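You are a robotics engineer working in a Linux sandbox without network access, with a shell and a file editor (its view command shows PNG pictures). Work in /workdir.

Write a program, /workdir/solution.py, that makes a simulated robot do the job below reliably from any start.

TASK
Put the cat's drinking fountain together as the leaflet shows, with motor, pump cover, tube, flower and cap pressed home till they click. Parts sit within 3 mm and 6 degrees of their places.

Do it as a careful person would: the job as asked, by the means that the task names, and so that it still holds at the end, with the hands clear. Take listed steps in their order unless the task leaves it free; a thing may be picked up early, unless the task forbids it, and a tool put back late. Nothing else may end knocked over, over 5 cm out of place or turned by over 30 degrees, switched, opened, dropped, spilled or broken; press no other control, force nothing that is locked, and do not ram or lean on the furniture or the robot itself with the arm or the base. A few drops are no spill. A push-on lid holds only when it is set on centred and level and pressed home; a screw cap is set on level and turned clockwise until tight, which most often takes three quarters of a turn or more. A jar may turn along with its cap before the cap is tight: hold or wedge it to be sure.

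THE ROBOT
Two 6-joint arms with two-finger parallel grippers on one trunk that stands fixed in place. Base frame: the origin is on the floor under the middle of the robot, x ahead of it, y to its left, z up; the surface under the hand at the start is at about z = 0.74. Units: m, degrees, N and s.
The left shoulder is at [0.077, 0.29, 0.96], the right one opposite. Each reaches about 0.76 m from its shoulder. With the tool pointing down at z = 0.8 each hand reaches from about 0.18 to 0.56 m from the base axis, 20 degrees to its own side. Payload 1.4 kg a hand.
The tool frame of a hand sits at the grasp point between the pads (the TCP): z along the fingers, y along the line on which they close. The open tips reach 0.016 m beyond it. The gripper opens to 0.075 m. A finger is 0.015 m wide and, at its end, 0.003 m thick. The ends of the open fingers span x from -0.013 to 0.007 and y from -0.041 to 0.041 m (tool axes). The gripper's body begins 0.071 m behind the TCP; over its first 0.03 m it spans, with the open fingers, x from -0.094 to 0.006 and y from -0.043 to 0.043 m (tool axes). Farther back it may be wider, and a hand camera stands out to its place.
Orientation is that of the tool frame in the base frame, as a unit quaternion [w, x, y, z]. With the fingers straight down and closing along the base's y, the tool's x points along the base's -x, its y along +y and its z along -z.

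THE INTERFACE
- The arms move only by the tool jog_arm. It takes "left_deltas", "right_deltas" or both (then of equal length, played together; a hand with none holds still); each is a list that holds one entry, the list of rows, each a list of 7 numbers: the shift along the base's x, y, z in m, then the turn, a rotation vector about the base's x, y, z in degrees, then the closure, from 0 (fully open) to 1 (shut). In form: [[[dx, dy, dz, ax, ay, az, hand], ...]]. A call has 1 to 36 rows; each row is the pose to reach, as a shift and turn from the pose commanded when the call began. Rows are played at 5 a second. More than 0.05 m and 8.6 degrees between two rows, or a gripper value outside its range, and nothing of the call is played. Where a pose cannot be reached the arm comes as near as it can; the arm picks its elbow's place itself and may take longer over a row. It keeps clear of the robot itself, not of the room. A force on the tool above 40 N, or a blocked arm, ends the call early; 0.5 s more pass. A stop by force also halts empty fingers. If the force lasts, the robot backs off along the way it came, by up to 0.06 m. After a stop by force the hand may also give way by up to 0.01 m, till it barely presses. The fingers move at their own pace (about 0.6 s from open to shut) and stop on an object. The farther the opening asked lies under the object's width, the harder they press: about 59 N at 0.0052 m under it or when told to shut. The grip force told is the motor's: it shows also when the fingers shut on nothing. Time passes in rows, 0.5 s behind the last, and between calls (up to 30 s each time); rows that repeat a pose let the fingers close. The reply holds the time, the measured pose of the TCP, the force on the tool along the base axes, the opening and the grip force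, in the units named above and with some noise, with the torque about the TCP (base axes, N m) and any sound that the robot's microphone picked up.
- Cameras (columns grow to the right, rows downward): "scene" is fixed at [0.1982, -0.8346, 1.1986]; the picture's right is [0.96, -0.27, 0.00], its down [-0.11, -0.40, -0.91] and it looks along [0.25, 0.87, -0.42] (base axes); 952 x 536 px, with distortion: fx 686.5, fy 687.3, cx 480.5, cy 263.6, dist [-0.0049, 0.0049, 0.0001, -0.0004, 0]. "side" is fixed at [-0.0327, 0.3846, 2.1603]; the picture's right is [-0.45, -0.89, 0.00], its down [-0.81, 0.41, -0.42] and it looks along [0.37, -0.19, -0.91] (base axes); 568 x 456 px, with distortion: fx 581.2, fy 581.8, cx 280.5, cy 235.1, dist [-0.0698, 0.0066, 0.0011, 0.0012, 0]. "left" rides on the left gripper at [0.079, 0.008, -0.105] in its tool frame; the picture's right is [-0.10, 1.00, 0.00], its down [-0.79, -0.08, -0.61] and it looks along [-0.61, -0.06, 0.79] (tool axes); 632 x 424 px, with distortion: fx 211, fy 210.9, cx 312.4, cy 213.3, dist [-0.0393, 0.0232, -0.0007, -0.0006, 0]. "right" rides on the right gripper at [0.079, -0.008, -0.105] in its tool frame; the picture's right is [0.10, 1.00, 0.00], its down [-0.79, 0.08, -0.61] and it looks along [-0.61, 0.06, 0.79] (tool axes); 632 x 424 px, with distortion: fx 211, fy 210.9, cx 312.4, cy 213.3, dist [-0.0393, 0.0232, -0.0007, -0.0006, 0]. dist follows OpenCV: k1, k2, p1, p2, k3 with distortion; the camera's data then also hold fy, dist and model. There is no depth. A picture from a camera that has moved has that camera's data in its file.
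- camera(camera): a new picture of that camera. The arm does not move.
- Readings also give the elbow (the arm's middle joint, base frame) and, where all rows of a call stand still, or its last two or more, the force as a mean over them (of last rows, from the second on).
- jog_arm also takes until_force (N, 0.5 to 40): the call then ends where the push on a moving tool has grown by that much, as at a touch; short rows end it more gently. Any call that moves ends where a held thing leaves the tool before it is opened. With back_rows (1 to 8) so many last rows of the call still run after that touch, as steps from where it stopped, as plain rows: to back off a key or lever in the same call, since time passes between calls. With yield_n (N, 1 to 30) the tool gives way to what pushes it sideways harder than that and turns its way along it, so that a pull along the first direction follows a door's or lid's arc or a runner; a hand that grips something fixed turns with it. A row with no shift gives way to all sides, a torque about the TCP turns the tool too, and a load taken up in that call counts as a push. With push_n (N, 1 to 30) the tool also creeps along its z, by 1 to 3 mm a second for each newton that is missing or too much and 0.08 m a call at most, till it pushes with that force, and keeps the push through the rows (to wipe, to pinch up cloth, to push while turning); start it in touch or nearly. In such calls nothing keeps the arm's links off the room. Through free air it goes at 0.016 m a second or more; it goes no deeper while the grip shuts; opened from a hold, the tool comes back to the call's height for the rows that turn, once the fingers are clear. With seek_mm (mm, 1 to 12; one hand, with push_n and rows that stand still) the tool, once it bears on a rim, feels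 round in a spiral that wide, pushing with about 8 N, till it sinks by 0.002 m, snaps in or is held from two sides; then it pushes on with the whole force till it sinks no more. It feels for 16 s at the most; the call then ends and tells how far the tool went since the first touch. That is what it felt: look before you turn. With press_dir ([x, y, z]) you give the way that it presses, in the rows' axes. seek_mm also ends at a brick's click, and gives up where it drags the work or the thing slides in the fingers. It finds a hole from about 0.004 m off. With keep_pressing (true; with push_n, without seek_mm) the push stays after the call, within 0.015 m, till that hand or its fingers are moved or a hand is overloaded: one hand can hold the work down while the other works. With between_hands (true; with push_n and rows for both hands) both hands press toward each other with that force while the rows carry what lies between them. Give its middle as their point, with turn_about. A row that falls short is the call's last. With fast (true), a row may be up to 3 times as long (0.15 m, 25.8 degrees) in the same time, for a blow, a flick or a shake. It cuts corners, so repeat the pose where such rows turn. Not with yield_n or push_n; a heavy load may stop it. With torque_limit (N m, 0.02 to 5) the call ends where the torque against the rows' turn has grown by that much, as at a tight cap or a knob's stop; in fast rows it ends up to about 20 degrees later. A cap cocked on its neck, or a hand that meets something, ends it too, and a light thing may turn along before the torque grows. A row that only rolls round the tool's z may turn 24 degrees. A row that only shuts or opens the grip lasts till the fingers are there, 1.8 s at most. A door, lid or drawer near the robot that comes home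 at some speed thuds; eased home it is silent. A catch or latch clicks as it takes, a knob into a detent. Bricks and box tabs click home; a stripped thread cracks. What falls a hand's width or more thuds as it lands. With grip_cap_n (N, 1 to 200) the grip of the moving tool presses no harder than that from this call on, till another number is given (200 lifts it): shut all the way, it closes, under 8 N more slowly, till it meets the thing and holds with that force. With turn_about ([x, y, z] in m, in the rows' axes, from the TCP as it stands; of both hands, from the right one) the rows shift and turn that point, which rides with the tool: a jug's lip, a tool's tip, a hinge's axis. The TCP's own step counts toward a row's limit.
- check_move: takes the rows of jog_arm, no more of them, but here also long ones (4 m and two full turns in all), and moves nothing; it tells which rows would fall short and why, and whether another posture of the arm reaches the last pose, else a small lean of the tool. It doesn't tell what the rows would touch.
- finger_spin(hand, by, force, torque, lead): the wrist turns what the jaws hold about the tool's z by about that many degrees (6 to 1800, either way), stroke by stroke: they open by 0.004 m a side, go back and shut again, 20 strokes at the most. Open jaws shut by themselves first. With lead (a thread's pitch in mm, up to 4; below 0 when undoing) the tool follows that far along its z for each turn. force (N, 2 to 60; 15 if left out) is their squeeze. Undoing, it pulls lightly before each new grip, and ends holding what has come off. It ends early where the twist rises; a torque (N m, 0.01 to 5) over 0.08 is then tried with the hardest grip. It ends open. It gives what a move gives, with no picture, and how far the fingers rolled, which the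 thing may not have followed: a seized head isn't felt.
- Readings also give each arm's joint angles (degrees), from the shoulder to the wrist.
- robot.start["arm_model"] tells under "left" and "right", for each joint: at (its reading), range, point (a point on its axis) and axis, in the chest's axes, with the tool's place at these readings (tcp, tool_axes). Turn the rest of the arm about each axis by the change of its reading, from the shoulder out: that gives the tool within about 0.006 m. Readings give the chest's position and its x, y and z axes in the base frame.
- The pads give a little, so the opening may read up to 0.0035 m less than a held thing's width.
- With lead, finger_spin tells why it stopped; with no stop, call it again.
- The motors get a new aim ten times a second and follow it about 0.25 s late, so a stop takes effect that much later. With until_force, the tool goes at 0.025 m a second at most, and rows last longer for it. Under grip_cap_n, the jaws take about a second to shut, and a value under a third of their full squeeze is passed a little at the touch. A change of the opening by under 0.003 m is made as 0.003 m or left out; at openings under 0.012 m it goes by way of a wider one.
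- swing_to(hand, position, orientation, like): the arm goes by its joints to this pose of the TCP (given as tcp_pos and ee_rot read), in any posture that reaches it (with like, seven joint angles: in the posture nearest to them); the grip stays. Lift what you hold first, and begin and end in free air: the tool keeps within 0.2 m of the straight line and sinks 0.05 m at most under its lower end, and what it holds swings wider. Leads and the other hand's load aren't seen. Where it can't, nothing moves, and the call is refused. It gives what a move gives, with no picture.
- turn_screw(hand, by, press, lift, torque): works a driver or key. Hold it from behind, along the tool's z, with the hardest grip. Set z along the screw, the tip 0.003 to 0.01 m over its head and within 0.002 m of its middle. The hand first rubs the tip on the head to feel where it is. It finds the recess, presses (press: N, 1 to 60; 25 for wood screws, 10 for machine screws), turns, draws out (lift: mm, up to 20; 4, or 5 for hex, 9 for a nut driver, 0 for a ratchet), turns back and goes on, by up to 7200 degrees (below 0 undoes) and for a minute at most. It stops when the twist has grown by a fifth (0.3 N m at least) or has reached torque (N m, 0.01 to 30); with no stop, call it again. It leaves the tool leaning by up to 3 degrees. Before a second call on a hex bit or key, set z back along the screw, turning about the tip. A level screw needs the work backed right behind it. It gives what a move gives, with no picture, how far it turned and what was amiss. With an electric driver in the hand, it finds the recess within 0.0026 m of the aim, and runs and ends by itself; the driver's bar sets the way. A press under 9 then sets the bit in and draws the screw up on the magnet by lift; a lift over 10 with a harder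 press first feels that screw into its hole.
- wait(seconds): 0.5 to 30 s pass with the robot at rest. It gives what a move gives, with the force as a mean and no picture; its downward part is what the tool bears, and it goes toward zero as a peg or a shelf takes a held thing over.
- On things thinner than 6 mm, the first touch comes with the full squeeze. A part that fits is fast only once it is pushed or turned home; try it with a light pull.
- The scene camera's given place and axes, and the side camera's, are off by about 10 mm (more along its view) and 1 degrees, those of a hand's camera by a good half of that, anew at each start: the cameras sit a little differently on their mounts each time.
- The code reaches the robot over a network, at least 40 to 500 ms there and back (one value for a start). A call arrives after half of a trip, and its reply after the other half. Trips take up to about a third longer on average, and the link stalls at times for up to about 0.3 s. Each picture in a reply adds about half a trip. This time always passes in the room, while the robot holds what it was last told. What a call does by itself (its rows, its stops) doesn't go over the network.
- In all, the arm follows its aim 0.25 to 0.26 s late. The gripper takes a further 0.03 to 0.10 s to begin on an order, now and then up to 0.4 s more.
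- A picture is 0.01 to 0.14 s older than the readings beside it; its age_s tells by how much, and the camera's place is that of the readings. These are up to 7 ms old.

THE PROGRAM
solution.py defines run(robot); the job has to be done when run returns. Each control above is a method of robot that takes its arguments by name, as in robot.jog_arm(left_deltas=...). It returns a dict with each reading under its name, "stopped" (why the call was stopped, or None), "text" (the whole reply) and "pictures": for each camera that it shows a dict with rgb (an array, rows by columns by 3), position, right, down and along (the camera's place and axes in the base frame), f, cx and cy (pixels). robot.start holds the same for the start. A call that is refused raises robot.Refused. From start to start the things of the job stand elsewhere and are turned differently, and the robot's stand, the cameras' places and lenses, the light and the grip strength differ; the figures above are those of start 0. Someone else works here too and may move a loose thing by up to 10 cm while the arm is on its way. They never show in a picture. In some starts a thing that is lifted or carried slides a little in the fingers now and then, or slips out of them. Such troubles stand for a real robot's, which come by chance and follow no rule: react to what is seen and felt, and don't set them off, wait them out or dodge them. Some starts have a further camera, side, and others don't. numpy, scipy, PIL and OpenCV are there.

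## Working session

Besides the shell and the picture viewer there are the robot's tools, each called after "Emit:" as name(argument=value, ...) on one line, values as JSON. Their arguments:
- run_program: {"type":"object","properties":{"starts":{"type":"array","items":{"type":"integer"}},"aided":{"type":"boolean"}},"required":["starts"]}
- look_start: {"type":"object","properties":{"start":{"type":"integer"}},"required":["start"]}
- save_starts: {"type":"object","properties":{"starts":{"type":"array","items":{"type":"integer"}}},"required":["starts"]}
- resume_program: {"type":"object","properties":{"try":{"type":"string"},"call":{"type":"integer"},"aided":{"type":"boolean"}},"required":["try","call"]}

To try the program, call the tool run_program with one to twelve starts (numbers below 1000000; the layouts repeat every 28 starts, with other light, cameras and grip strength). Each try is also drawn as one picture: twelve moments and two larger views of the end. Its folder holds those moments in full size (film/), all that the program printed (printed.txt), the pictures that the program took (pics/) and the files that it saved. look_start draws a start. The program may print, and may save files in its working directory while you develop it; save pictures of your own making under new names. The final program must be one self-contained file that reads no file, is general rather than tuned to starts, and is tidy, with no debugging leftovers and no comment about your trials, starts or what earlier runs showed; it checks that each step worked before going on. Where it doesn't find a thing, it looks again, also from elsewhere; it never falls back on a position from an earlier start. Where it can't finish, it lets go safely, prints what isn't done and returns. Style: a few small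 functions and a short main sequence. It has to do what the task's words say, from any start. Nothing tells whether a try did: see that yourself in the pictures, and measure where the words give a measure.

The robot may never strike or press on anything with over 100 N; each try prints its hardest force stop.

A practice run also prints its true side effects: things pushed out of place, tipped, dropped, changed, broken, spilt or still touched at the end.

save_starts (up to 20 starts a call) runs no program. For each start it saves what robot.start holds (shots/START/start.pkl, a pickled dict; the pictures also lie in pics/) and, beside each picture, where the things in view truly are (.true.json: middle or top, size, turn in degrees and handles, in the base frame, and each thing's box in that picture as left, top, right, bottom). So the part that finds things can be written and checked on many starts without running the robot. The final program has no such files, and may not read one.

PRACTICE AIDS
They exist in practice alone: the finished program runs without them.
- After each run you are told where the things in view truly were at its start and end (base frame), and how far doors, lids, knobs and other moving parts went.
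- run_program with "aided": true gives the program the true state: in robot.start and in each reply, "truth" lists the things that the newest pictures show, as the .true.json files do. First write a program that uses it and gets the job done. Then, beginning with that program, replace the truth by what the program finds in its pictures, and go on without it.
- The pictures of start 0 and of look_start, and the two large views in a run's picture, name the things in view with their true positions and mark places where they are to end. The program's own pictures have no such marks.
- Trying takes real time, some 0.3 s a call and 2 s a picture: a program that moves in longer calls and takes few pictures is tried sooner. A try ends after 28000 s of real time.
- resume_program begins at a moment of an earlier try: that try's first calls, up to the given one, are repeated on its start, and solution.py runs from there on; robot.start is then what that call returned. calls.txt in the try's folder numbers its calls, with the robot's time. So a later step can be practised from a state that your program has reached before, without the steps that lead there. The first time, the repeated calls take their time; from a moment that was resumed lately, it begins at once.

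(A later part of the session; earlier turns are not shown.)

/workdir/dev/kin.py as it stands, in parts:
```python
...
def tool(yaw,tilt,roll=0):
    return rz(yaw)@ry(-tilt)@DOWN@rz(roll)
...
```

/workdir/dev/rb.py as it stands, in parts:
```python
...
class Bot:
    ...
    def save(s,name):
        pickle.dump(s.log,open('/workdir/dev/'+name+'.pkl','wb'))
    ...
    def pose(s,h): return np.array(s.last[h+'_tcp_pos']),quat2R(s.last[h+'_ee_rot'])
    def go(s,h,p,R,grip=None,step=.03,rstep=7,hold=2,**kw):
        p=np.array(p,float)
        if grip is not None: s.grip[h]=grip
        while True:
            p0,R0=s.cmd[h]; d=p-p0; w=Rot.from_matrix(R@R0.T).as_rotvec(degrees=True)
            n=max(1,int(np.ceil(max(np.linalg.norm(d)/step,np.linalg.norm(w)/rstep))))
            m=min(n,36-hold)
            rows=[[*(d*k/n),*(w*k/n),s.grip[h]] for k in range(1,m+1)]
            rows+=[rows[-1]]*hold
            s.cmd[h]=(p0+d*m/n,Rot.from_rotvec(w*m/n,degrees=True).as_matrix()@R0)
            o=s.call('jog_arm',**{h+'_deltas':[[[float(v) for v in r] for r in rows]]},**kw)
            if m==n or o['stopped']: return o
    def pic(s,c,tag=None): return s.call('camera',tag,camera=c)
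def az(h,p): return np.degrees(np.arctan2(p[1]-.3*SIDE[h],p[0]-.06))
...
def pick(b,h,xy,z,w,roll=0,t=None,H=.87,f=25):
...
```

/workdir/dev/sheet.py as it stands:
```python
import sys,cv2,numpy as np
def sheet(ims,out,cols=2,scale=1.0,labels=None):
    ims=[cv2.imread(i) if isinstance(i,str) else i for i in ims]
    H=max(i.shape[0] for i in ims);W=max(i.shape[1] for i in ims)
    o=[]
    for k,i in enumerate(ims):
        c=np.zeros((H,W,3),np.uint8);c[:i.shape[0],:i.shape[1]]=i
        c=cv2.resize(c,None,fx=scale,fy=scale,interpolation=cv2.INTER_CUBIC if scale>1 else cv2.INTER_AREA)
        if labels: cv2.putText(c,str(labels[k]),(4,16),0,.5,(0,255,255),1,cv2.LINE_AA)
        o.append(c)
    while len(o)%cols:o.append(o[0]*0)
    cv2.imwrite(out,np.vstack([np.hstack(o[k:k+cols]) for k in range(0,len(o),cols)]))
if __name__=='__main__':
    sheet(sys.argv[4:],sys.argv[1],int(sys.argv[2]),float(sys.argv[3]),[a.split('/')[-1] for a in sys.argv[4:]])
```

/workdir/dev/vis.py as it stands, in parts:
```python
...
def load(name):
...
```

```bash
cd /workdir; cut -c1-260 runs/006_start19/printed.txt | head -50
```

```text
pump motor
pick [0.434, 0.244] 15 w 0.0393 34.8 [0.434, 0.2446, 0.7666] [-0.3, -0.3, 0.5] None
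   lifted 0.0393 [0.4349, 0.244, 0.8682] [1.31, -0.1, -1.63] None
  hover    #14 tcp-cmd [-0.5  1.8  0.5] F [0.16, 0.33, -0.1] w 0.0393 | off [2. 5.] foot [0.787, 0.818] tilt 1 yaw -26.0 None []
  hover    #16 tcp-cmd [-0.5  1.   0.8] F [-0.11, 0.48, -0.14] w 0.0393 | off [0. 0.] foot [0.759, 0.789] tilt 1 yaw -26.0 None []
  hover    #18 tcp-cmd [-0.7  0.9  0.2] F [0.02, 0.11, 0.17] w 0.0393 | off [0. 1.] foot [0.757, 0.787] tilt 1 yaw -26.0 None []
  down     #19 tcp-cmd [0.  0.5 1.3] F [0.92, -0.32, 3.51] w 0.0393 | off [1. 0.] foot [0.749, 0.78] tilt 1 yaw -26.0 None []
  down     #20 tcp-cmd [-0.1  0.4  5.8] F [-0.24, 0.87, 10.62] w 0.0393 | off [1. 0.] foot [0.749, 0.779] tilt 1 yaw -26.0 None []
  press    #21 tcp-cmd [-0.5  0.5 11.1] F [-0.32, 1.38, 22.22] w 0.0393 | off [1. 0.] foot [0.749, 0.779] tilt 1 yaw -26.0 None []
  press    #22 tcp-cmd [-3.5  2.1 14.9] F [-2.37, 2.81, 30.78] w 0.0393 | off [1. 0.] foot [0.749, 0.779] tilt 0 yaw -26.0 None []
  press    #23 tcp-cmd [-0.9  0.8 31.4] F [-1.2, 1.0, 15.0] w 0.0393 | off [0. 0.] foot [0.749, 0.779] tilt 1 yaw -26.0 stopped in row 4 (left hand): the force on the tool passed its limit at 42 N (the readings are from after the stop); the commanded pose is n
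  eased    #25 tcp-cmd [-4.7  3.  21.1] F [1.39, -0.79, -1.28] w 0.0393 | off [-5.  3.] foot [0.766, 0.798] tilt 2 yaw -26.0 None ['stops so far: 1, the hardest at 42 N']
  open     #26 tcp-cmd [-4.7  3.1 21.1] F [0.11, -0.1, -0.95] w 0.0543 | off [0. 0.] foot [0.749, 0.779] tilt 0 yaw -19.0 None ['stops so far: 1, the hardest at 42 N']
  up       #30 tcp-cmd [-4.3  3.8 20.3] F [0.27, -0.53, -0.98] w 0.0543 | off [0. 0.] foot [0.749, 0.779] tilt 0 yaw -19.0 None ['stops so far: 1, the hardest at 42 N']
pump rotor
pick [0.371, 0.234] 15 w 0.0 4.3 [0.366, 0.2366, 0.7892] [-0.4, -0.9, 0.0] None
   lifted 0.0 [0.3662, 0.2371, 0.8926] [-0.02, -0.08, -0.71] None
  hover    #42 tcp-cmd [-10.9  62.6  -7.3] F [-1.4, 1.6, -1.9] w 0.0 | off [-72. 147.] foot [0.74, 0.769] tilt 0 yaw -169.0 None ['stops so far: 1, the hardest at 42 N']
  hover    #44 tcp-cmd [-86.5 209.1 -67.4] F [-11.1, 7.6, -11.0] w 0.0 | off [-72. 147.] foot [0.74, 0.769] tilt 0 yaw -169.0 None ['stops so far: 1, the hardest at 42 N']
  hover    #46 tcp-cmd [-163.1  357.6  -98.1] F [-1.0, 1.4, -3.4] w 0.0 | off [-72. 147.] foot [0.74, 0.769] tilt 0 yaw -169.0 None ['stops so far: 1, the hardest at 42 N']
  down     #47 tcp-cmd [-163.4  357.9 -102.3] F [-0.1, 0.6, -1.6] w 0.0 | off [-72. 147.] foot [0.74, 0.769] tilt 0 yaw -169.0 None ['stops so far: 1, the hardest at 42 N']
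  down     #48 tcp-cmd [-175.5  366.8 -108.3] F [0.47, -0.05, -1.48] w 0.0 | off [-72. 147.] foot [0.74, 0.769] tilt 0 yaw -169.0 None ['stops so far: 1, the hardest at 42 N']
  eased    #50 tcp-cmd [-190.2  376.4 -107.9] F [0.51, 0.3, 0.12] w 0.0 | off [-72. 147.] foot [0.74, 0.769] tilt 0 yaw -169.0 None ['stops so far: 1, the hardest at 42 N']
  open     #51 tcp-cmd [-190.1  376.1 -108.2] F [1.2, 0.39, -0.01] w 0.037 | off [-72. 147.] foot [0.74, 0.769] tilt 0 yaw -169.0 None ['stops so far: 1, the hardest at 42 N']
  up       #55 tcp-cmd [-191.1  378.3 -107.8] F [-0.2, -0.22, 0.38] w 0.037 | off [-72. 147.] foot [0.74, 0.769] tilt 0 yaw -169.0 None ['stops so far: 1, the hardest at 42 N']
pump cover
pick [0.529, 0.218] 15 w 0.0 34.1 [0.3374, 0.5914, 0.7611] [0.3, -0.1, -0.2] None
   lifted 0.0 [0.3364, 0.5904, 0.8652] [0.35, -0.01, -0.79] None
  hover    #67 tcp-cmd [-192.5  371.2   -5.4] F [-0.01, -0.07, -0.88] w 0.0 | off [ 84. 129.] foot [0.74, 0.774] tilt 0 yaw 18.0 None ['stops so far: 3, the hardest at 48 N']
  hover    #69 tcp-cmd [-164.6  411.2  -23.1] F [-0.1, 0.6, -1.4] w 0.0 | off [ 84. 129.] foot [0.74, 0.774] tilt 0 yaw 18.0 None ['stops so far: 3, the hardest at 48 N']
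  hover    #71 tcp-cmd [-86.3 529.1 -71.5] F [-0.7, -1.0, 1.3] w 0.0 | off [ 84. 129.] foot [0.74, 0.774] tilt 0 yaw 18.0 None ['stops so far: 3, the hardest at 48 N']
  down     #72 tcp-cmd [ -85.9  529.  -102.9] F [-0.2, 0.2, -1.0] w 0.0 | off [ 84. 129.] foot [0.74, 0.774] tilt 0 yaw 18.0 None ['stops so far: 3, the hardest at 48 N']
  down     #73 tcp-cmd [ -86.4  529.5 -102.5] F [0.21, -0.14, 1.19] w 0.0 | off [ 84. 129.] foot [0.74, 0.774] tilt 0 yaw 18.0 None ['stops so far: 3, the hardest at 48 N']
  press    #74 tcp-cmd [ -85.8  529.7 -102.5] F [-0.6, -0.68, 0.73] w 0.0 | off [ 84. 129.] foot [0.74, 0.774] tilt 0 yaw 18.0 None ['stops so far: 3, the hardest at 48 N']
  press    #75 tcp-cmd [ -86.   529.2 -103. ] F [-0.25, -0.41, 0.72] w 0.0 | off [ 84. 129.] foot [0.74, 0.774] tilt 0 yaw 18.0 None ['stops so far: 3, the hardest at 48 N']
  press    #76 tcp-cmd [ -85.8  529.6 -103.3] F [-0.59, -0.8, 0.86] w 0.0 | off [ 84. 129.] foot [0.74, 0.774] tilt 0 yaw 18.0 None ['stops so far: 3, the hardest at 48 N']
  press    #77 tcp-cmd [ -86.9  529.1 -103.3] F [0.12, -0.22, 0.68] w 0.0 | off [ 84. 129.] foot [0.74, 0.774] tilt 0 yaw 18.0 None ['stops so far: 3, the hardest at 48 N']
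  press    #78 tcp-cmd [ -86.9  528.3 -101.5] F [1.39, -2.42, 6.23] w 0.0 | off [ 84. 129.] foot [0.74, 0.774] tilt 0 yaw 18.0 None ['stops so far: 3, the hardest at 48 N']
  eased    #80 tcp-cmd [0.2 0.4 0. ] F [3.1, -5.4, 11.8] w 0.0 | off [ 84. 129.] foot [0.74, 0.774] tilt 0 yaw 18.0 None ['stops so far: 3, the hardest at 48 N']
  open     #81 tcp-cmd [ 0.4 -1.7 -0.2] F [4.08, -4.77, 10.08] w 0.054 | off [ 84. 129.] foot [0.74, 0.774] tilt 0 yaw 18.0 None ['stops so far: 3, the hardest at 48 N']
  up       #85 tcp-cmd [-0.2  3.2 -1.6] F [-1.68, 0.7, -0.21] w 0.054 | off [ 84. 129.] foot [0.74, 0.774] tilt 0 yaw 18.0 None ['stops so far: 3, the hardest at 48 N']
pump sleeve
pick [0.438, 0.402] 15 w 0.0549 35.7 [0.4374, 0.4051, 0.767] [-0.4, 0.4, -0.5] None
   lifted 0.0549 [0.4363, 0.404, 0.8665] [0.26, 0.2, -0.78] None
  hover    #97 tcp-cmd [-0.4  3.7 -0.1] F [0.41, 0.1, 0.71] w 0.0549 | off [1. 4.] foot [0.822, 0.855] tilt 1 yaw -64.0 None ['stops so far: 3, the hardest at 48 N']
  hover    #99 tcp-cmd [-1.4  2.6  0.3] F [0.0, 0.34, 0.51] w 0.0549 | off [ 0. -1.] foot [0.797, 0.83] tilt 1 yaw -64.0 None ['stops so far: 3, the hardest at 48 N']
  hover    #101 tcp-cmd [-1.   2.4  0.2] F [-0.22, 0.35, 0.54] w 0.0549 | off [ 0. -1.] foot [0.797, 0.83] tilt 1 yaw -64.0 None ['stops so far: 3, the hardest at 48 N']
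  down     #102 tcp-cmd [-0.9  2.7 -0.4] F [0.0, 0.04, 0.79] w 0.0549 | off [ 0. -1.] foot [0.757, 0.79] tilt 1 yaw -64.0 None ['stops so far: 3, the hardest at 48 N']
  down     #103 tcp-cmd [-1.6  2.4  2.3] F [0.65, 0.27, 7.88] w 0.0548 | off [-1.  0.] foot [0.755, 0.787] tilt 0 yaw -64.0 None ['stops so far: 3, the hardest at 48 N']
  eased    #105 tcp-cmd [0.5 1.1 0.8] F [2.36, -1.52, 4.26] w 0.0548 | off [-1.  0.] foot [0.755, 0.787] tilt 0 yaw -64.0 None ['stops so far: 3, the hardest at 48 N']
```

View /workdir/runs/006_start19/film.png

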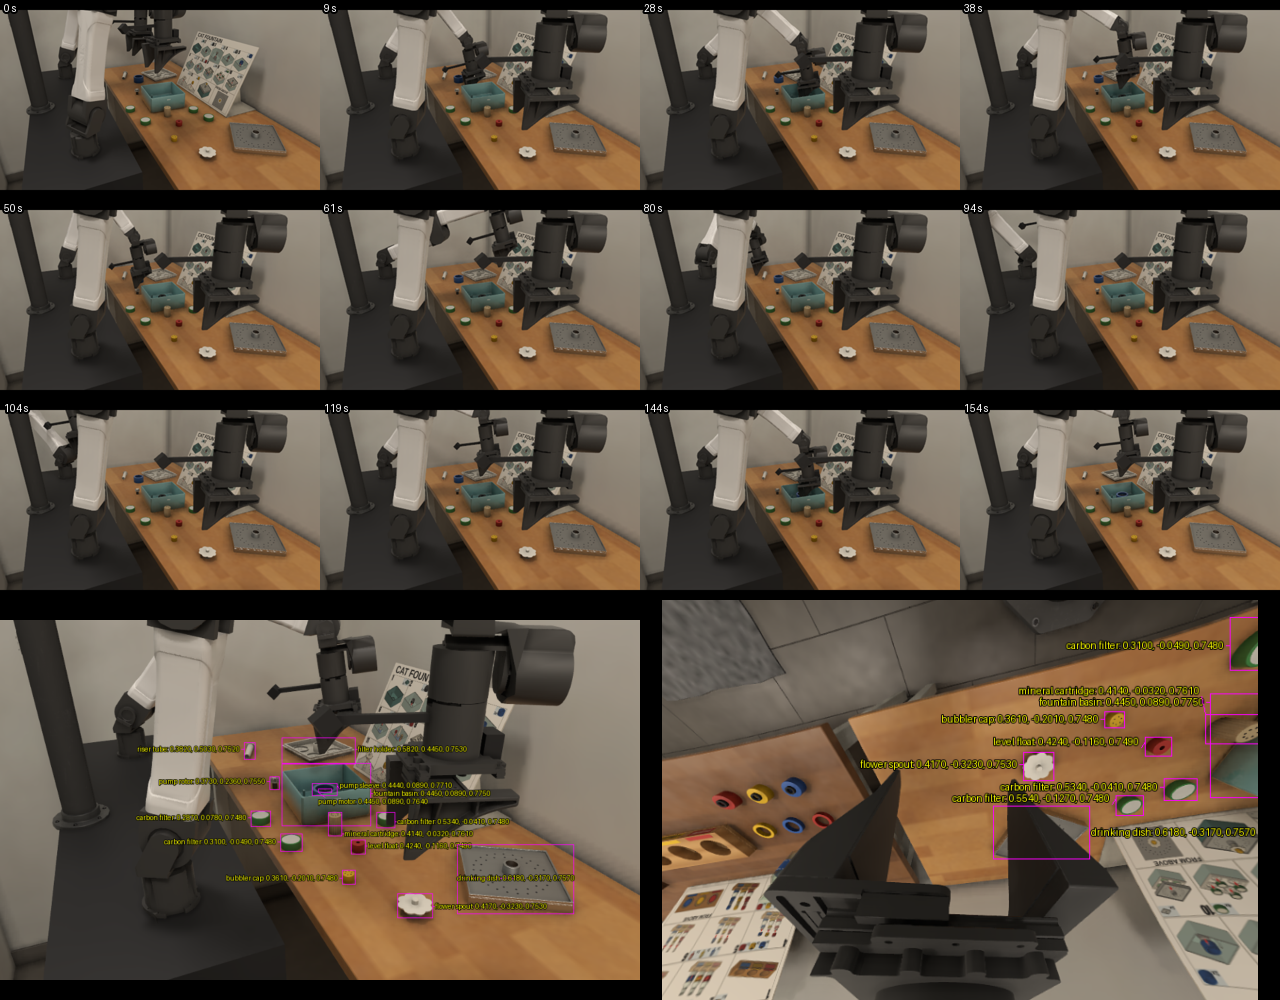

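```bash
cd /workdir/dev; python -c "
import pickle,numpy as np
L=pickle.load(open('e4.pkl','rb'))
for i in (22,23): print(L[i]['kw'],L[i]['cmd']['left'][0]);print(L[i]['o']['text']);print(L[i]['o']['stopped'])
for i,e in enumerate(L):
    if e['o'].get('stopped'): print(i,e['o']['stopped'])
"; cd ..; ls runs/006_start19/pics | head -40
```

```text
{'left_deltas': [[[0.0, 0.0, -0.003333333333333336, 1.2800749619792548e-16, 2.5601499239585097e-16, 3.0240118733356196e-17, 1.0], [0.0, 0.0, -0.006666666666666672, 2.5601499239585097e-16, 5.120299847917019e-16, 6.048023746671239e-17, 1.0], [0.0, 0.0, -0.010000000000000009, 3.840224885937765e-16, 7.68044977187553e-16, 9.072035620006858e-17, 1.0], [0.0, 0.0, -0.010000000000000009, 3.840224885937765e-16, 7.68044977187553e-16, 9.072035620006858e-17, 1.0], [0.0, 0.0, -0.010000000000000009, 3.840224885937765e-16, 7.68044977187553e-16, 9.072035620006858e-17, 1.0], [0.0, 0.0, -0.010000000000000009, 3.840224885937765e-16, 7.68044977187553e-16, 9.072035620006858e-17, 1.0]]]} [0.441 0.076 0.753]
time_s: 31.1
left_tcp_pos: [0.4375, 0.0781, 0.7679]
left_ee_rot: [0.12, 0.246, 0.961, -0.032]
left_ft_force: [-2.3, 2.4, 30.5]
left_mean force: [-2.37, 2.81, 30.78]
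left_wrist_torque: [-0.13, 0.25, -0.01]
left_width: 0.0393
left_grip_force: 34.3
left_joint angles: [30.4, 45.3, 0.0, 90.5, 30.0, 90.3, 1.7]
left_elbow: [0.239, 0.1949, 1.1459]
right_tcp_pos: [0.298, -0.4486, 0.9811]
right_ee_rot: [0.002, 0.173, 0.985, -0.001]
right_ft_force: [0.1, 0.7, 0.9]
right_mean force: [-0.37, -0.16, 0.16]
right_wrist_torque: [0.01, 0.01, 0.0]
right_width: 0.075
right_grip_force: 0.0
right_joint angles: [-30.3, 11.0, 0.0, 92.2, 76.5, 90.1, -10.4]
right_elbow: [0.1209, -0.3352, 1.2189]
left joints allow a turn about the tool's z of: [120.0, -120.0]
chest position: [-0.0004, 0.0, 0.9601]
chest axes: [[1.0, 0.0, 0.0005], [0.0, 1.0, 0.0], [-0.0005, 0.0, 1.0]]
None
{'left_deltas': [[[0.0, 0.0, -0.003333333333333336, 1.2800749619792548e-16, 2.5601499239585097e-16, 3.0240118733356196e-17, 1.0], [0.0, 0.0, -0.006666666666666672, 2.5601499239585097e-16, 5.120299847917019e-16, 6.048023746671239e-17, 1.0], [0.0, 0.0, -0.010000000000000009, 3.840224885937765e-16, 7.68044977187553e-16, 9.072035620006858e-17, 1.0], [0.0, 0.0, -0.010000000000000009, 3.840224885937765e-16, 7.68044977187553e-16, 9.072035620006858e-17, 1.0], [0.0, 0.0, -0.010000000000000009, 3.840224885937765e-16, 7.68044977187553e-16, 9.072035620006858e-17, 1.0], [0.0, 0.0, -0.010000000000000009, 3.840224885937765e-16, 7.68044977187553e-16, 9.072035620006858e-17, 1.0]]]} [0.441 0.076 0.743]
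time_s: 32.5
left_tcp_pos: [0.4401, 0.0768, 0.7744]
left_ee_rot: [0.123, 0.246, 0.961, -0.033]
left_ft_force: [-1.2, 1.0, 15.0]
left_wrist_torque: [-0.03, 0.04, -0.02]
left_width: 0.0393
left_grip_force: 34.1
left_joint angles: [30.4, 44.8, 0.0, 89.9, 30.7, 90.3, 1.6]
left_elbow: [0.2379, 0.1961, 1.1472]
right_tcp_pos: [0.2978, -0.4487, 0.9812]
right_ee_rot: [0.003, 0.174, 0.985, -0.001]
right_ft_force: [0.6, -0.6, 0.3]
right_wrist_torque: [0.02, 0.0, 0.01]
right_width: 0.075
right_grip_force: 0.1
right_joint angles: [-30.3, 11.0, 0.0, 92.2, 76.6, 90.1, -10.4]
right_elbow: [0.1209, -0.3352, 1.2189]
left joints allow a turn about the tool's z of: [120.0, -120.0]
chest position: [-0.0002, 0.0, 0.9601]
chest axes: [[1.0, 0.0, 0.0002], [0.0, 1.0, 0.0], [-0.0002, 0.0, 1.0]]
stops so far: 1, the hardest at 42 N
stopped in row 4 (left hand): the force on the tool passed its limit at 42 N (the readings are from after the stop); the commanded pose is now the measured one
stopped in row 4 (left hand): the force on the tool passed its limit at 42 N (the readings are from after the stop); the commanded pose is now the measured one
23 stopped in row 4 (left hand): the force on the tool passed its limit at 42 N (the readings are from after the stop); the commanded pose is now the measured one
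57 stopped in row 3 (left hand): the force on the tool passed its limit at 48 N (the readings are from after the stop); the commanded pose is now the measured one
59 stopped in row 5 (left hand): the force on the tool passed its limit at 45 N (the readings are from after the stop); the commanded pose is now the measured one
000_left.json
000_left.png
000_right.json
000_right.png
000_scene.json
000_scene.png
000_side.json
000_side.png
002_scene.json
002_scene.png
005_left.json
005_left.png
008_left.json
008_left.png
011_left.json
011_left.png
016_left.json
016_left.png
019_left.json
019_left.png
021_left.json
021_left.png
028_left.json
028_left.png
032_left.json
032_left.png
035_left.json
035_left.png
040_left.json
040_left.png
042_left.json
042_left.png
046_left.json
046_left.png
051_left.json
051_left.png
053_left.json
053_left.png
055_left.json
055_left.png
```

```bash
cd /workdir; python dev/sheet.py v/a.png 2 1.3 runs/006_start19/pics/0{16,19,28,32,35}_left.png $(ls runs/006_start19/pics/*_left.png | tail -1); grep -l -i -E "click|sound|heard|microphone" runs/006_start19/*; python -c "
import pickle
L=pickle.load(open('dev/e4.pkl','rb'))
ks=set()
for e in L: ks|=set(e['o'].keys())
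print(ks)"
```

```text
runs/006_start19/solution.py
{'right_ee_rot', 'right_wrist_torque', 'left_ee_rot', 'stopped', 'right_width', 'left_joint angles', 'left_wrist_torque', 'right_elbow', 'right_joint angles', 'left_grip_force', 'chest axes', 'left_elbow', 'right_ft_force', 'chest position', 'stops so far', 'pictures', 'left hand out of reach, approached as far as the arm can', 'right_mean force', 'left_ft_force', 'time_s', 'stopped in row 3 (left hand)', "left joints allow a turn about the tool's z of", 'left_width', 'left_mean force', 'text', 'arm_model', 'truth', 'stopped in row 5 (left hand)', 'right_tcp_pos', "right joints allow a turn about the tool's z of", 'taken', 'left_tcp_pos', 'right_grip_force', 'stopped in row 4 (left hand)'}grep: runs/006_start19/film: Is a directory
grep: runs/006_start19/pics: Is a directory
```

View /workdir/v/a.png

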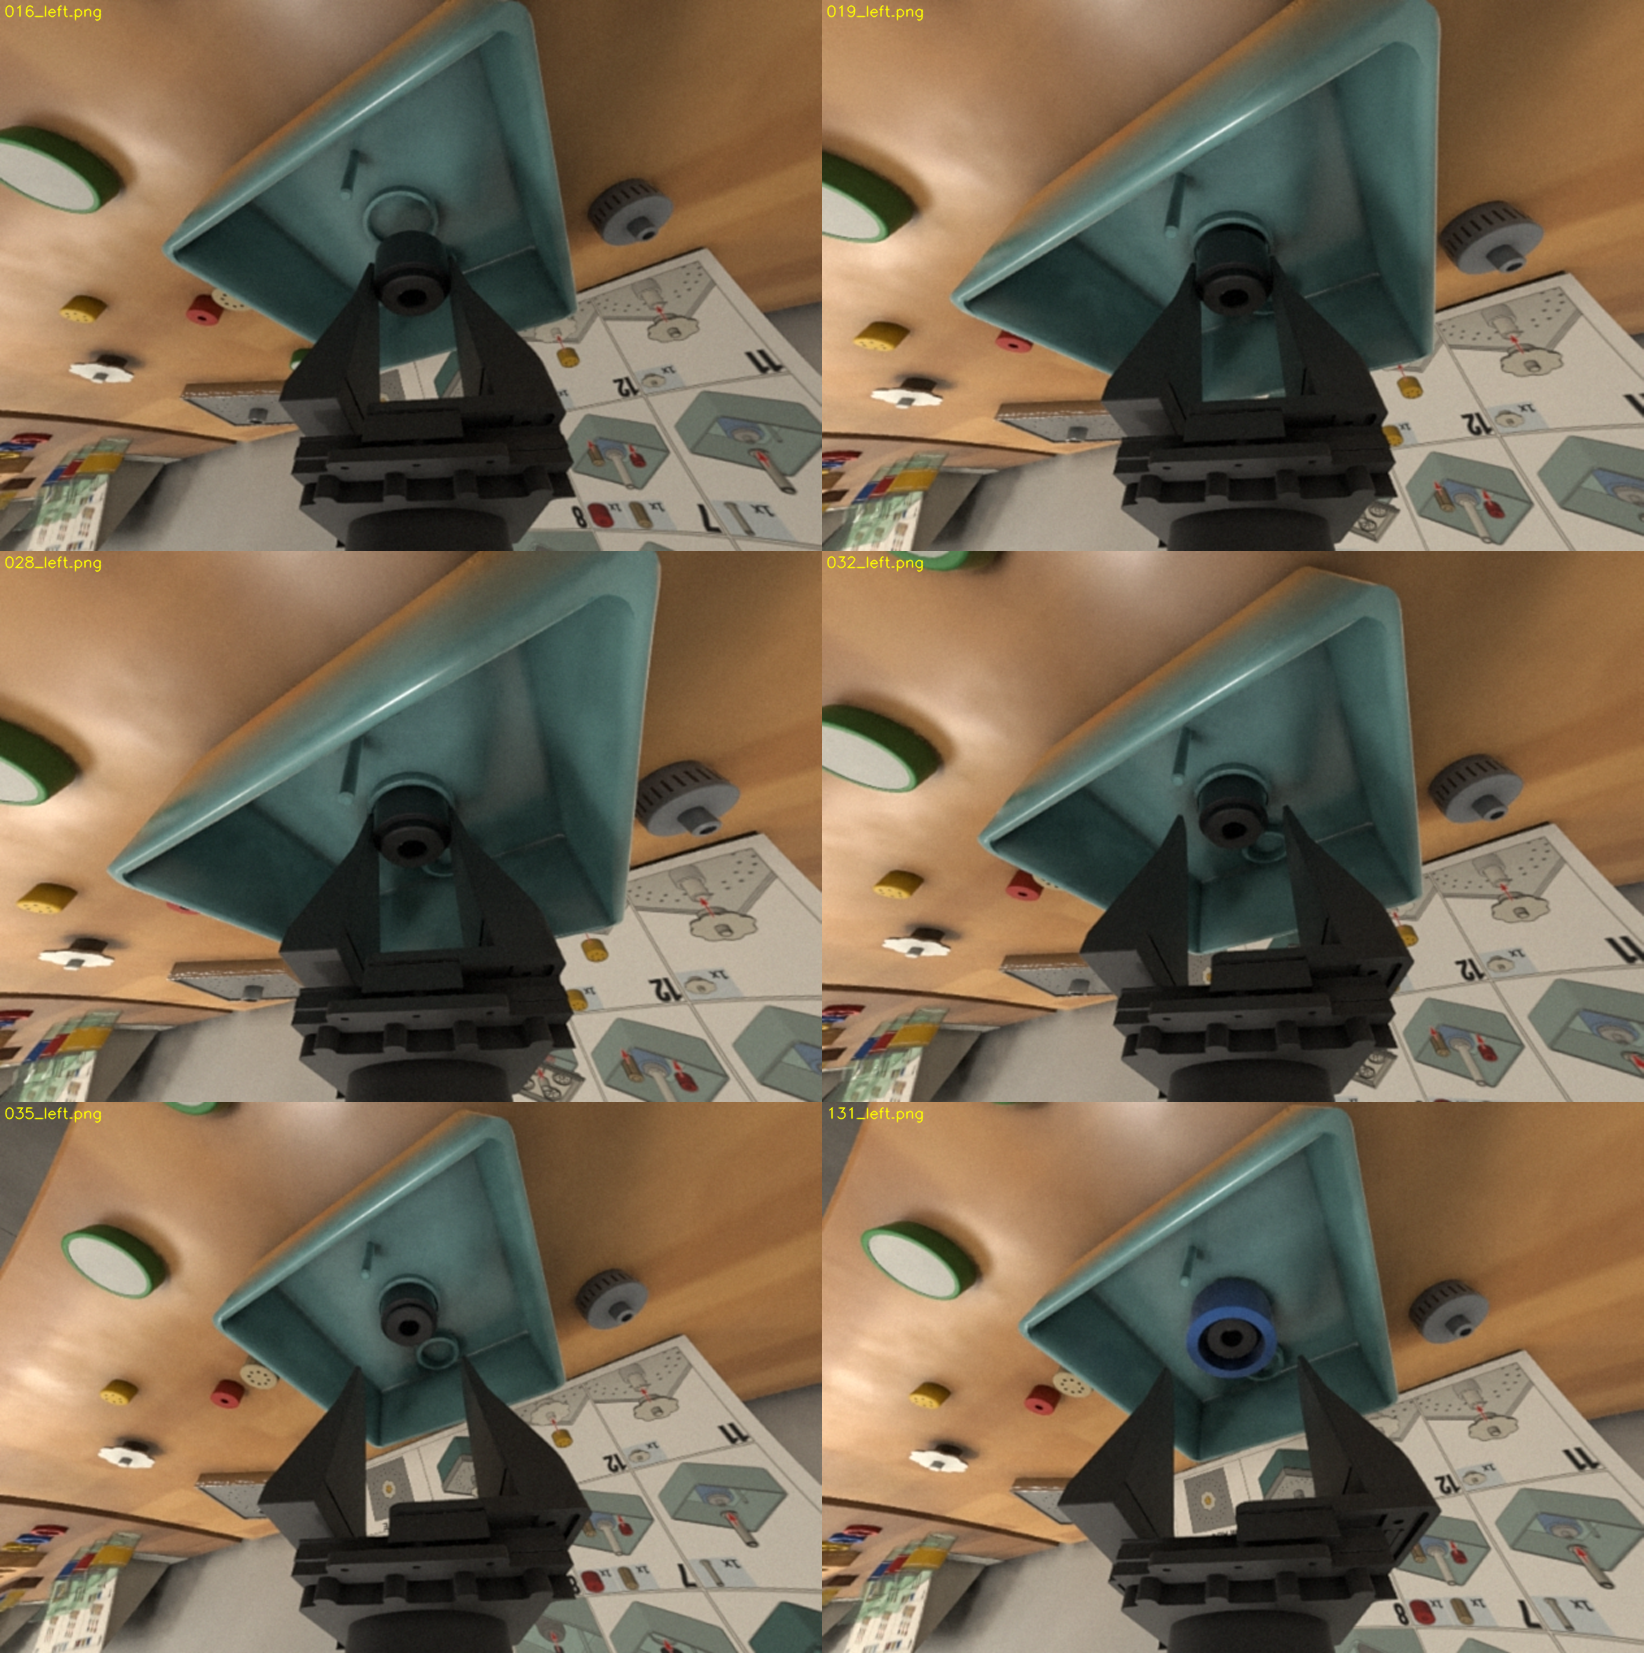

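```bash
cd /workdir; python - <<'EOF'
s=open('dev/rb.py').read()
s=s.replace("            if m==n or o['stopped']: return o","            if 'now the measured' in o['text']: s.cmd[h]=s.pose(h)\n            if m==n or o['stopped']: return o")
s+='''
def find(b,name,near=None):
    ts=[t for t in b.last['truth'] if t['name']==name]
    return min(ts,key=lambda t:np.hypot(*(np.array(t['centre'][:2])-near))) if near is not None else ts[0]
def extra(o): return [l for l in o['text'].split('\\n') if not l.startswith(('left_','right_','chest','time_s','stops so','left joints','right joints'))]
def show(b,h,name,xy,tag):
    o=b.last;t=find(b,name,xy)
    print('  %-8s #%d'%(tag,len(b.log)-1),'tcp',o[h+'_tcp_pos'],'tcp-cmd',np.round(1000*(np.array(o[h+'_tcp_pos'])-b.cmd[h][0]),1),'F',o.get(h+'_mean force',o[h+'_ft_force']),'w',o[h+'_width'],'| off',np.round(1000*(np.array(t['centre'][:2])-xy)),'foot',t['foot_top_z'],'tilt',t['tilt'],'yaw',t['yaw'],extra(o))
'''
open('dev/rb.py','w').write(s)
EOF
cat > solution.py <<'EOF'
import sys,os
sys.path.insert(0,'/workdir/dev')
from rb import *
def run(robot):
    b=Bot(robot);h='left';xy=np.array([.445,.089]);name='pump motor'
    b.grip[h]=1;p,R=b.cmd[h]
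    try:
        b.pic(h)
        b.go(h,p,R,hold=2);show(b,h,name,xy,'start')
        for f in(10,20,30):
            b.go(h,*b.cmd[h],hold=10,push_n=f);show(b,h,name,xy,'push%d'%f)
        b.go(h,*b.cmd[h],hold=2);show(b,h,name,xy,'still')
        b.go(h,*b.cmd[h],.3,hold=3);show(b,h,name,xy,'open')
        p,R=b.pose(h);b.cmd[h]=(p,R)
        b.go(h,p+[0,0,.04],R,.3);show(b,h,name,xy,'up')
        b.go(h,p+[0,0,.04],R,.65);show(b,h,name,xy,'narrow');b.pic(h)
        b.go(h,p+[0,0,.01],R,until_force=8);show(b,h,name,xy,'touch');b.pic(h)
        for f in(10,20,30):
            b.go(h,*b.cmd[h],hold=10,push_n=f);show(b,h,name,xy,'push%d'%f)
    finally:
        b.save('e5')
EOF
```

```text
(no output)
```

Emit:
resume_program(try="006_start19", call=19, aided=true)

```text
start 19: the program ran to its end; ended at 53 s after 15 calls; force stops 0; side effects: fountain pump is still touched; picture: runs/007_start19/film.png
truly, at the start (base frame, m): fountain basin middle [0.445, 0.089, 0.775], turned -4.0 degrees; pump rotor middle [0.371, 0.234, 0.754], turned -170.0 degrees; pump sleeve middle [0.438, 0.402, 0.756], turned -19.0 degrees; level float middle [0.424, -0.116, 0.749], turned 100.0 degrees; mineral cartridge middle [0.414, -0.032, 0.761], turned -8.0 degrees; filter holder middle [0.582, 0.445, 0.753], turned -80.0 degrees; carbon filter middle [0.287, 0.078, 0.748], turned 94.0 degrees; carbon filter middle [0.554, -0.127, 0.748], turned -6.0 degrees; carbon filter middle [0.534, -0.041, 0.748], turned 85.0 degrees; carbon filter middle [0.31, -0.049, 0.748], turned 37.0 degrees; drinking dish middle [0.618, -0.317, 0.757], turned 148.0 degrees; pump motor middle [0.434, 0.244, 0.755], turned -6.0 degrees; pump cover middle [0.529, 0.218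, 0.757], turned 18.0 degrees; riser tube middle [0.382, 0.503, 0.752], turned -115.0 degrees; flower spout middle [0.417, -0.323, 0.753], turned 77.0 degrees; bubbler cap middle [0.361, -0.201, 0.748], turned 173.0 degrees
truly, at the end (base frame, m): fountain basin middle [0.445, 0.089, 0.775], turned -4.0 degrees; pump rotor middle [0.371, 0.234, 0.754], turned -170.0 degrees; pump sleeve middle [0.438, 0.402, 0.756], turned -19.0 degrees; level float middle [0.424, -0.116, 0.749], turned 100.0 degrees; mineral cartridge middle [0.414, -0.032, 0.761], turned -8.0 degrees; filter holder middle [0.582, 0.445, 0.753], turned -80.0 degrees; carbon filter middle [0.287, 0.078, 0.748], turned 94.0 degrees; carbon filter middle [0.554, -0.127, 0.748], turned -6.0 degrees; carbon filter middle [0.534, -0.041, 0.748], turned 85.0 degrees; carbon filter middle [0.31, -0.049, 0.748], turned 37.0 degrees; drinking dish middle [0.618, -0.317, 0.757], turned 148.0 degrees; pump motor middle [0.445, 0.089, 0.763], turned -25.0 degrees; pump cover middle [0.529, 0.218, 0.757], turned 18.0 degrees; riser tube middle [0.382, 0.503, 0.752], turned -115.0 degrees; flower spout middle [0.417, -0.323, 0.753], turned 77.0 degrees; bubbler cap middle [0.361, -0.201, 0.748], turned 173.0 degrees
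  start    #2 tcp [0.4413, 0.0767, 0.7772] tcp-cmd [0. 0. 0.] F [1.23, -0.61, 3.17] w 0.0393 | off [1. 0.] foot [0.749, 0.78] tilt 0 yaw -26.0 []
  push10   #3 tcp [0.4413, 0.0763, 0.7754] tcp-cmd [ 0.  -0.4 -1.8] F [-2.61, 1.97, 9.69] w 0.0393 | off [1. 0.] foot [0.749, 0.779] tilt 1 yaw -26.0 []
  push20   #4 tcp [0.4411, 0.077, 0.7739] tcp-cmd [-0.2  0.3 -3.3] F [-3.34, 2.39, 18.96] w 0.0393 | off [1. 0.] foot [0.749, 0.779] tilt 1 yaw -26.0 []
  push30   #5 tcp [0.44, 0.0767, 0.7715] tcp-cmd [-1.3  0.  -5.7] F [-2.91, 2.57, 28.53] w 0.0393 | off [1. 0.] foot [0.748, 0.779] tilt 1 yaw -26.0 []
  still    #6 tcp [0.4401, 0.0767, 0.7715] tcp-cmd [-1.2  0.  -5.7] F [-2.4, 2.25, 29.95] w 0.0393 | off [1. 0.] foot [0.748, 0.779] tilt 1 yaw -26.0 []
  open     #7 tcp [0.4423, 0.0812, 0.7719] tcp-cmd [ 1.   4.5 -5.3] F [-0.56, 4.15, 29.24] w 0.0519 | off [0. 0.] foot [0.749, 0.779] tilt 0 yaw -25.0 []
  up       #8 tcp [0.4453, 0.0757, 0.7952] tcp-cmd [  3.   -5.5 -16.7] F [0.22, -0.29, -0.49] w 0.0522 | off [0. 0.] foot [0.749, 0.779] tilt 0 yaw -25.0 []
  narrow   #9 tcp [0.4451, 0.0743, 0.797] tcp-cmd [  2.8  -6.9 -14.9] F [-0.45, 0.21, -0.09] w 0.0319 | off [0. 0.] foot [0.749, 0.779] tilt 0 yaw -25.0 []
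  touch    #11 tcp [0.445, 0.0742, 0.7965] tcp-cmd [ 2.7 -7.  14.6] F [-1.4, 1.1, 0.9] w 0.0319 | off [0. 0.] foot [0.749, 0.779] tilt 0 yaw -25.0 ["stopped in row 1 (left hand): the force on the tool changed by as much as was asked; the commanded pose now lies on the row's line, as far along as the tool got"]
  push10   #13 tcp [0.4455, 0.0738, 0.7942] tcp-cmd [ 3.2 -7.4 12.3] F [-2.85, 2.01, 10.42] w 0.0319 | off [1. 0.] foot [0.749, 0.779] tilt 0 yaw -25.0 []
  push20   #14 tcp [0.4452, 0.0753, 0.7917] tcp-cmd [ 2.9 -5.9  9.8] F [-1.42, 1.02, 19.68] w 0.032 | off [0. 0.] foot [0.748, 0.778] tilt 0 yaw -25.0 ['heard: snap']
  push30   #15 tcp [0.4443, 0.0756, 0.7879] tcp-cmd [ 2.  -5.6  6. ] F [-3.31, 1.82, 28.41] w 0.032 | off [0. 0.] foot [0.748, 0.778] tilt 0 yaw -25.0 []
```

```bash
cd /workdir; cat >> dev/rb.py <<'EOF'
def press(b,h,name,xy,fmax=33,step=.003):
    p,R=b.cmd[h];p=p.copy()
    for k in range(16):
        p[2]-=step;o=b.go(h,p,R,hold=2);show(b,h,name,xy,'press')
        if 'snap' in o['text'] or o['stopped'] or o[h+'_mean force'][2]>fmax: return 'snap' in o['text']
def align(b,h,name,xy,R,zhover,off=(0,0),gaps=(.03,.004,.004)):
    for gap in gaps:
        c=find(b,name,xy); p=b.cmd[h][0]+[*(xy+off-c['centre'][:2]),zhover+gap-c['foot_top_z'][0]]
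        if np.linalg.norm(p-b.cmd[h][0])>.2: raise RuntimeError
        b.go(h,p,R,step=.015); b.pic(h,name); show(b,h,name,xy,'hover')
def G(w): return 1-min(.075,w)/.075
EOF
cat > solution.py <<'EOF'
import sys,os
sys.path.insert(0,'/workdir/dev')
from rb import *
def run(robot):
    b=Bot(robot);h='left';xy=np.array([.445,.089]);name='pump motor'
    b.grip[h]=1;p,R=b.cmd[h];H=.9
    try:
        b.pic(h)
        b.go(h,p,R,G(.046),hold=3);show(b,h,name,xy,'open')
        b.go(h,p,R,1,hold=6,grip_cap_n=200);show(b,h,name,xy,'shut')
        s=press(b,h,name,xy)
        b.go(h,p,R);b.go(h,p,R,G(.054));b.go(h,[*xy,H],R);b.cmd[h]=b.pose(h)
        for name,z,w,zh,zs,pr in [('pump rotor',.767,.023,.778,.758,0),('pump cover',.765,.04,.790,.770,1),('pump sleeve',.768,.056,.796,.754,0)]:
            print(name)
            t=pick(b,h,find(b,name)['centre'][:2],z,w,t=15,f=200 if pr else 25)
            R=tool(az(h,xy),t);b.go(h,[*b.cmd[h][0][:2],H],b.cmd[h][1]); b.go(h,[*xy,H],R)
            align(b,h,name,xy,R,zh)
            p=b.cmd[h][0]+[0,0,zs-find(b,name,xy)['foot_top_z'][0]]
            b.go(h,p+[0,0,.003],R,step=.004,hold=3); show(b,h,name,xy,'down')
            b.go(h,p,R,step=.004,hold=3); show(b,h,name,xy,'down');b.pic(h,name)
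            s=press(b,h,name,xy,33 if pr else 5)
            b.go(h,p,R);b.go(h,p,R,G(w+.014));show(b,h,name,xy,'open');b.go(h,p+[0,0,.04],R);b.pic(h,name)
            if pr and not s:
                b.go(h,p+[0,0,.04],R,G(.026));q=p+[0,0,.016]-.016*R[:,2]*[1,1,0]
                b.go(h,q,R);b.pic(h,name);press(b,h,name,xy)
                b.go(h,p+[0,0,.04],R);b.pic(h,name)
            b.go(h,[*xy,H],R);b.cmd[h]=b.pose(h)
    finally:
        b.save('e5')
EOF
```

```text
(no output)
```

Emit:
resume_program(try="006_start19", call=19, aided=true)

```text
start 19: the program ran to its end; ended at 150 s after 93 calls; force stops 0; side effects: none; picture: runs/008_start19/film.png
truly, at the start (base frame, m): fountain basin middle [0.445, 0.089, 0.775], turned -4.0 degrees; pump rotor middle [0.371, 0.234, 0.754], turned -170.0 degrees; pump sleeve middle [0.438, 0.402, 0.756], turned -19.0 degrees; level float middle [0.424, -0.116, 0.749], turned 100.0 degrees; mineral cartridge middle [0.414, -0.032, 0.761], turned -8.0 degrees; filter holder middle [0.582, 0.445, 0.753], turned -80.0 degrees; carbon filter middle [0.287, 0.078, 0.748], turned 94.0 degrees; carbon filter middle [0.554, -0.127, 0.748], turned -6.0 degrees; carbon filter middle [0.534, -0.041, 0.748], turned 85.0 degrees; carbon filter middle [0.31, -0.049, 0.748], turned 37.0 degrees; drinking dish middle [0.618, -0.317, 0.757], turned 148.0 degrees; pump motor middle [0.434, 0.244, 0.755], turned -6.0 degrees; pump cover middle [0.529, 0.218, 0.757], turned 18.0 degrees; riser tube middle [0.382, 0.503, 0.752], turned -115.0 degrees; flower spout middle [0.417, -0.323, 0.753], turned 77.0 degrees; bubbler cap middle [0.361, -0.201, 0.748], turned 173.0 degrees
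truly, at the end (base frame, m): fountain basin middle [0.445, 0.089, 0.775], turned -4.0 degrees; pump rotor middle [0.445, 0.088, 0.775], turned 172.0 degrees; pump sleeve middle [0.445, 0.089, 0.771], turned -64.0 degrees; level float middle [0.424, -0.116, 0.749], turned 100.0 degrees; mineral cartridge middle [0.414, -0.032, 0.761], turned -8.0 degrees; filter holder middle [0.582, 0.445, 0.753], turned -80.0 degrees; carbon filter middle [0.287, 0.078, 0.748], turned 94.0 degrees; carbon filter middle [0.554, -0.127, 0.748], turned -6.0 degrees; carbon filter middle [0.534, -0.041, 0.748], turned 85.0 degrees; carbon filter middle [0.31, -0.049, 0.748], turned 37.0 degrees; drinking dish middle [0.618, -0.317, 0.757], turned 148.0 degrees; pump cover middle [0.445, 0.089, 0.789], turned -1.0 degrees; riser tube middle [0.382, 0.503, 0.752], turned -115.0 degrees; flower spout middle [0.417, -0.323, 0.753], turned 77.0 degrees; bubbler cap middle [0.361, -0.201, 0.748], turned 173.0 degrees; fountain leaflet middle [0.702, 0.066, 0.88], turned -88.0 degrees
0.] foot [0.794, 0.828] tilt 0 yaw -1.0 []
  hover    #56 tcp [0.4424, 0.0769, 0.8231] tcp-cmd [-1.6 -1.1  1.1] F [-2.36, 1.18, 0.0] w 0.0388 | off [ 1. -1.] foot [0.793, 0.827] tilt 0 yaw -1.0 []
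  down     #57 tcp [0.4426, 0.0767, 0.8058] tcp-cmd [-1.4 -1.3  3.8] F [-0.59, 0.11, 4.19] w 0.0388 | off [ 1. -1.] foot [0.776, 0.811] tilt 0 yaw -1.0 []
  down     #58 tcp [0.4419, 0.0768, 0.8024] tcp-cmd [-2.1 -1.2  3.4] F [-0.37, 0.21, 6.38] w 0.0388 | off [1. 0.] foot [0.773, 0.808] tilt 1 yaw -1.0 []
  press    #60 tcp [0.4417, 0.077, 0.8016] tcp-cmd [-2.3 -1.   5.6] F [-2.62, 1.72, 8.84] w 0.0388 | off [1. 0.] foot [0.773, 0.808] tilt 1 yaw -1.0 []
  press    #61 tcp [0.442, 0.0771, 0.8008] tcp-cmd [-2.  -0.9  7.8] F [-1.73, 0.64, 13.01] w 0.0388 | off [1. 0.] foot [0.773, 0.807] tilt 1 yaw -1.0 []
  press    #62 tcp [0.4413, 0.0775, 0.7993] tcp-cmd [-2.7 -0.5  9.3] F [-1.28, 1.47, 15.63] w 0.0388 | off [0. 0.] foot [0.772, 0.806] tilt 0 yaw -1.0 ['heard: snap']
  open     #64 tcp [0.4428, 0.0766, 0.8014] tcp-cmd [-1.2 -1.4  2.4] F [-2.97, 2.22, 1.03] w 0.0538 | off [0. 0.] foot [0.772, 0.806] tilt 0 yaw -1.0 []
pump sleeve
pick [0.438, 0.402] 15 w 0.055 21.7 [0.4396, 0.4024, 0.769] [-1.9, -0.7, 0.4] None
   lifted 0.055 [0.4394, 0.402, 0.8694] [-0.05, -0.38, -0.75] None
  hover    #79 tcp [0.443, 0.0812, 0.859] tcp-cmd [1.  0.2 1. ] F [0.48, 0.05, 0.61] w 0.055 | off [1. 4.] foot [0.828, 0.861] tilt 1 yaw -64.0 []
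  hover    #81 tcp [0.4422, 0.0769, 0.8295] tcp-cmd [ 1.2 -0.1 -0.5] F [0.55, -0.26, 0.33] w 0.055 | off [0. 0.] foot [0.798, 0.831] tilt 1 yaw -64.0 []
  hover    #83 tcp [0.4417, 0.0771, 0.8302] tcp-cmd [ 0.7  0.1 -1.8] F [0.85, 0.29, -0.64] w 0.055 | off [0. 0.] foot [0.799, 0.832] tilt 1 yaw -64.0 []
  down     #84 tcp [0.4425, 0.0767, 0.7921] tcp-cmd [ 1.5 -0.3  2.1] F [0.04, 0.02, 1.09] w 0.055 | off [1. 0.] foot [0.761, 0.794] tilt 1 yaw -64.0 []
  down     #85 tcp [0.4419, 0.0772, 0.7875] tcp-cmd [0.9 0.2 0.5] F [-1.17, 0.36, 0.28] w 0.055 | off [0. 0.] foot [0.757, 0.79] tilt 1 yaw -64.0 []
  press    #87 tcp [0.4418, 0.0775, 0.7855] tcp-cmd [0.8 0.5 1.5] F [0.12, -0.14, 1.04] w 0.055 | off [0. 0.] foot [0.755, 0.788] tilt 1 yaw -64.0 []
  press    #88 tcp [0.4414, 0.0769, 0.7846] tcp-cmd [ 0.4 -0.1  3.6] F [0.14, 0.52, 7.53] w 0.055 | off [0. 0.] foot [0.755, 0.788] tilt 1 yaw -64.0 []
  open     #90 tcp [0.4416, 0.0767, 0.7862] tcp-cmd [ 0.6 -0.3 -0.8] F [0.09, 0.08, -0.47] w 0.07 | off [0. 0.] foot [0.755, 0.787] tilt 0 yaw -64.0 []
```

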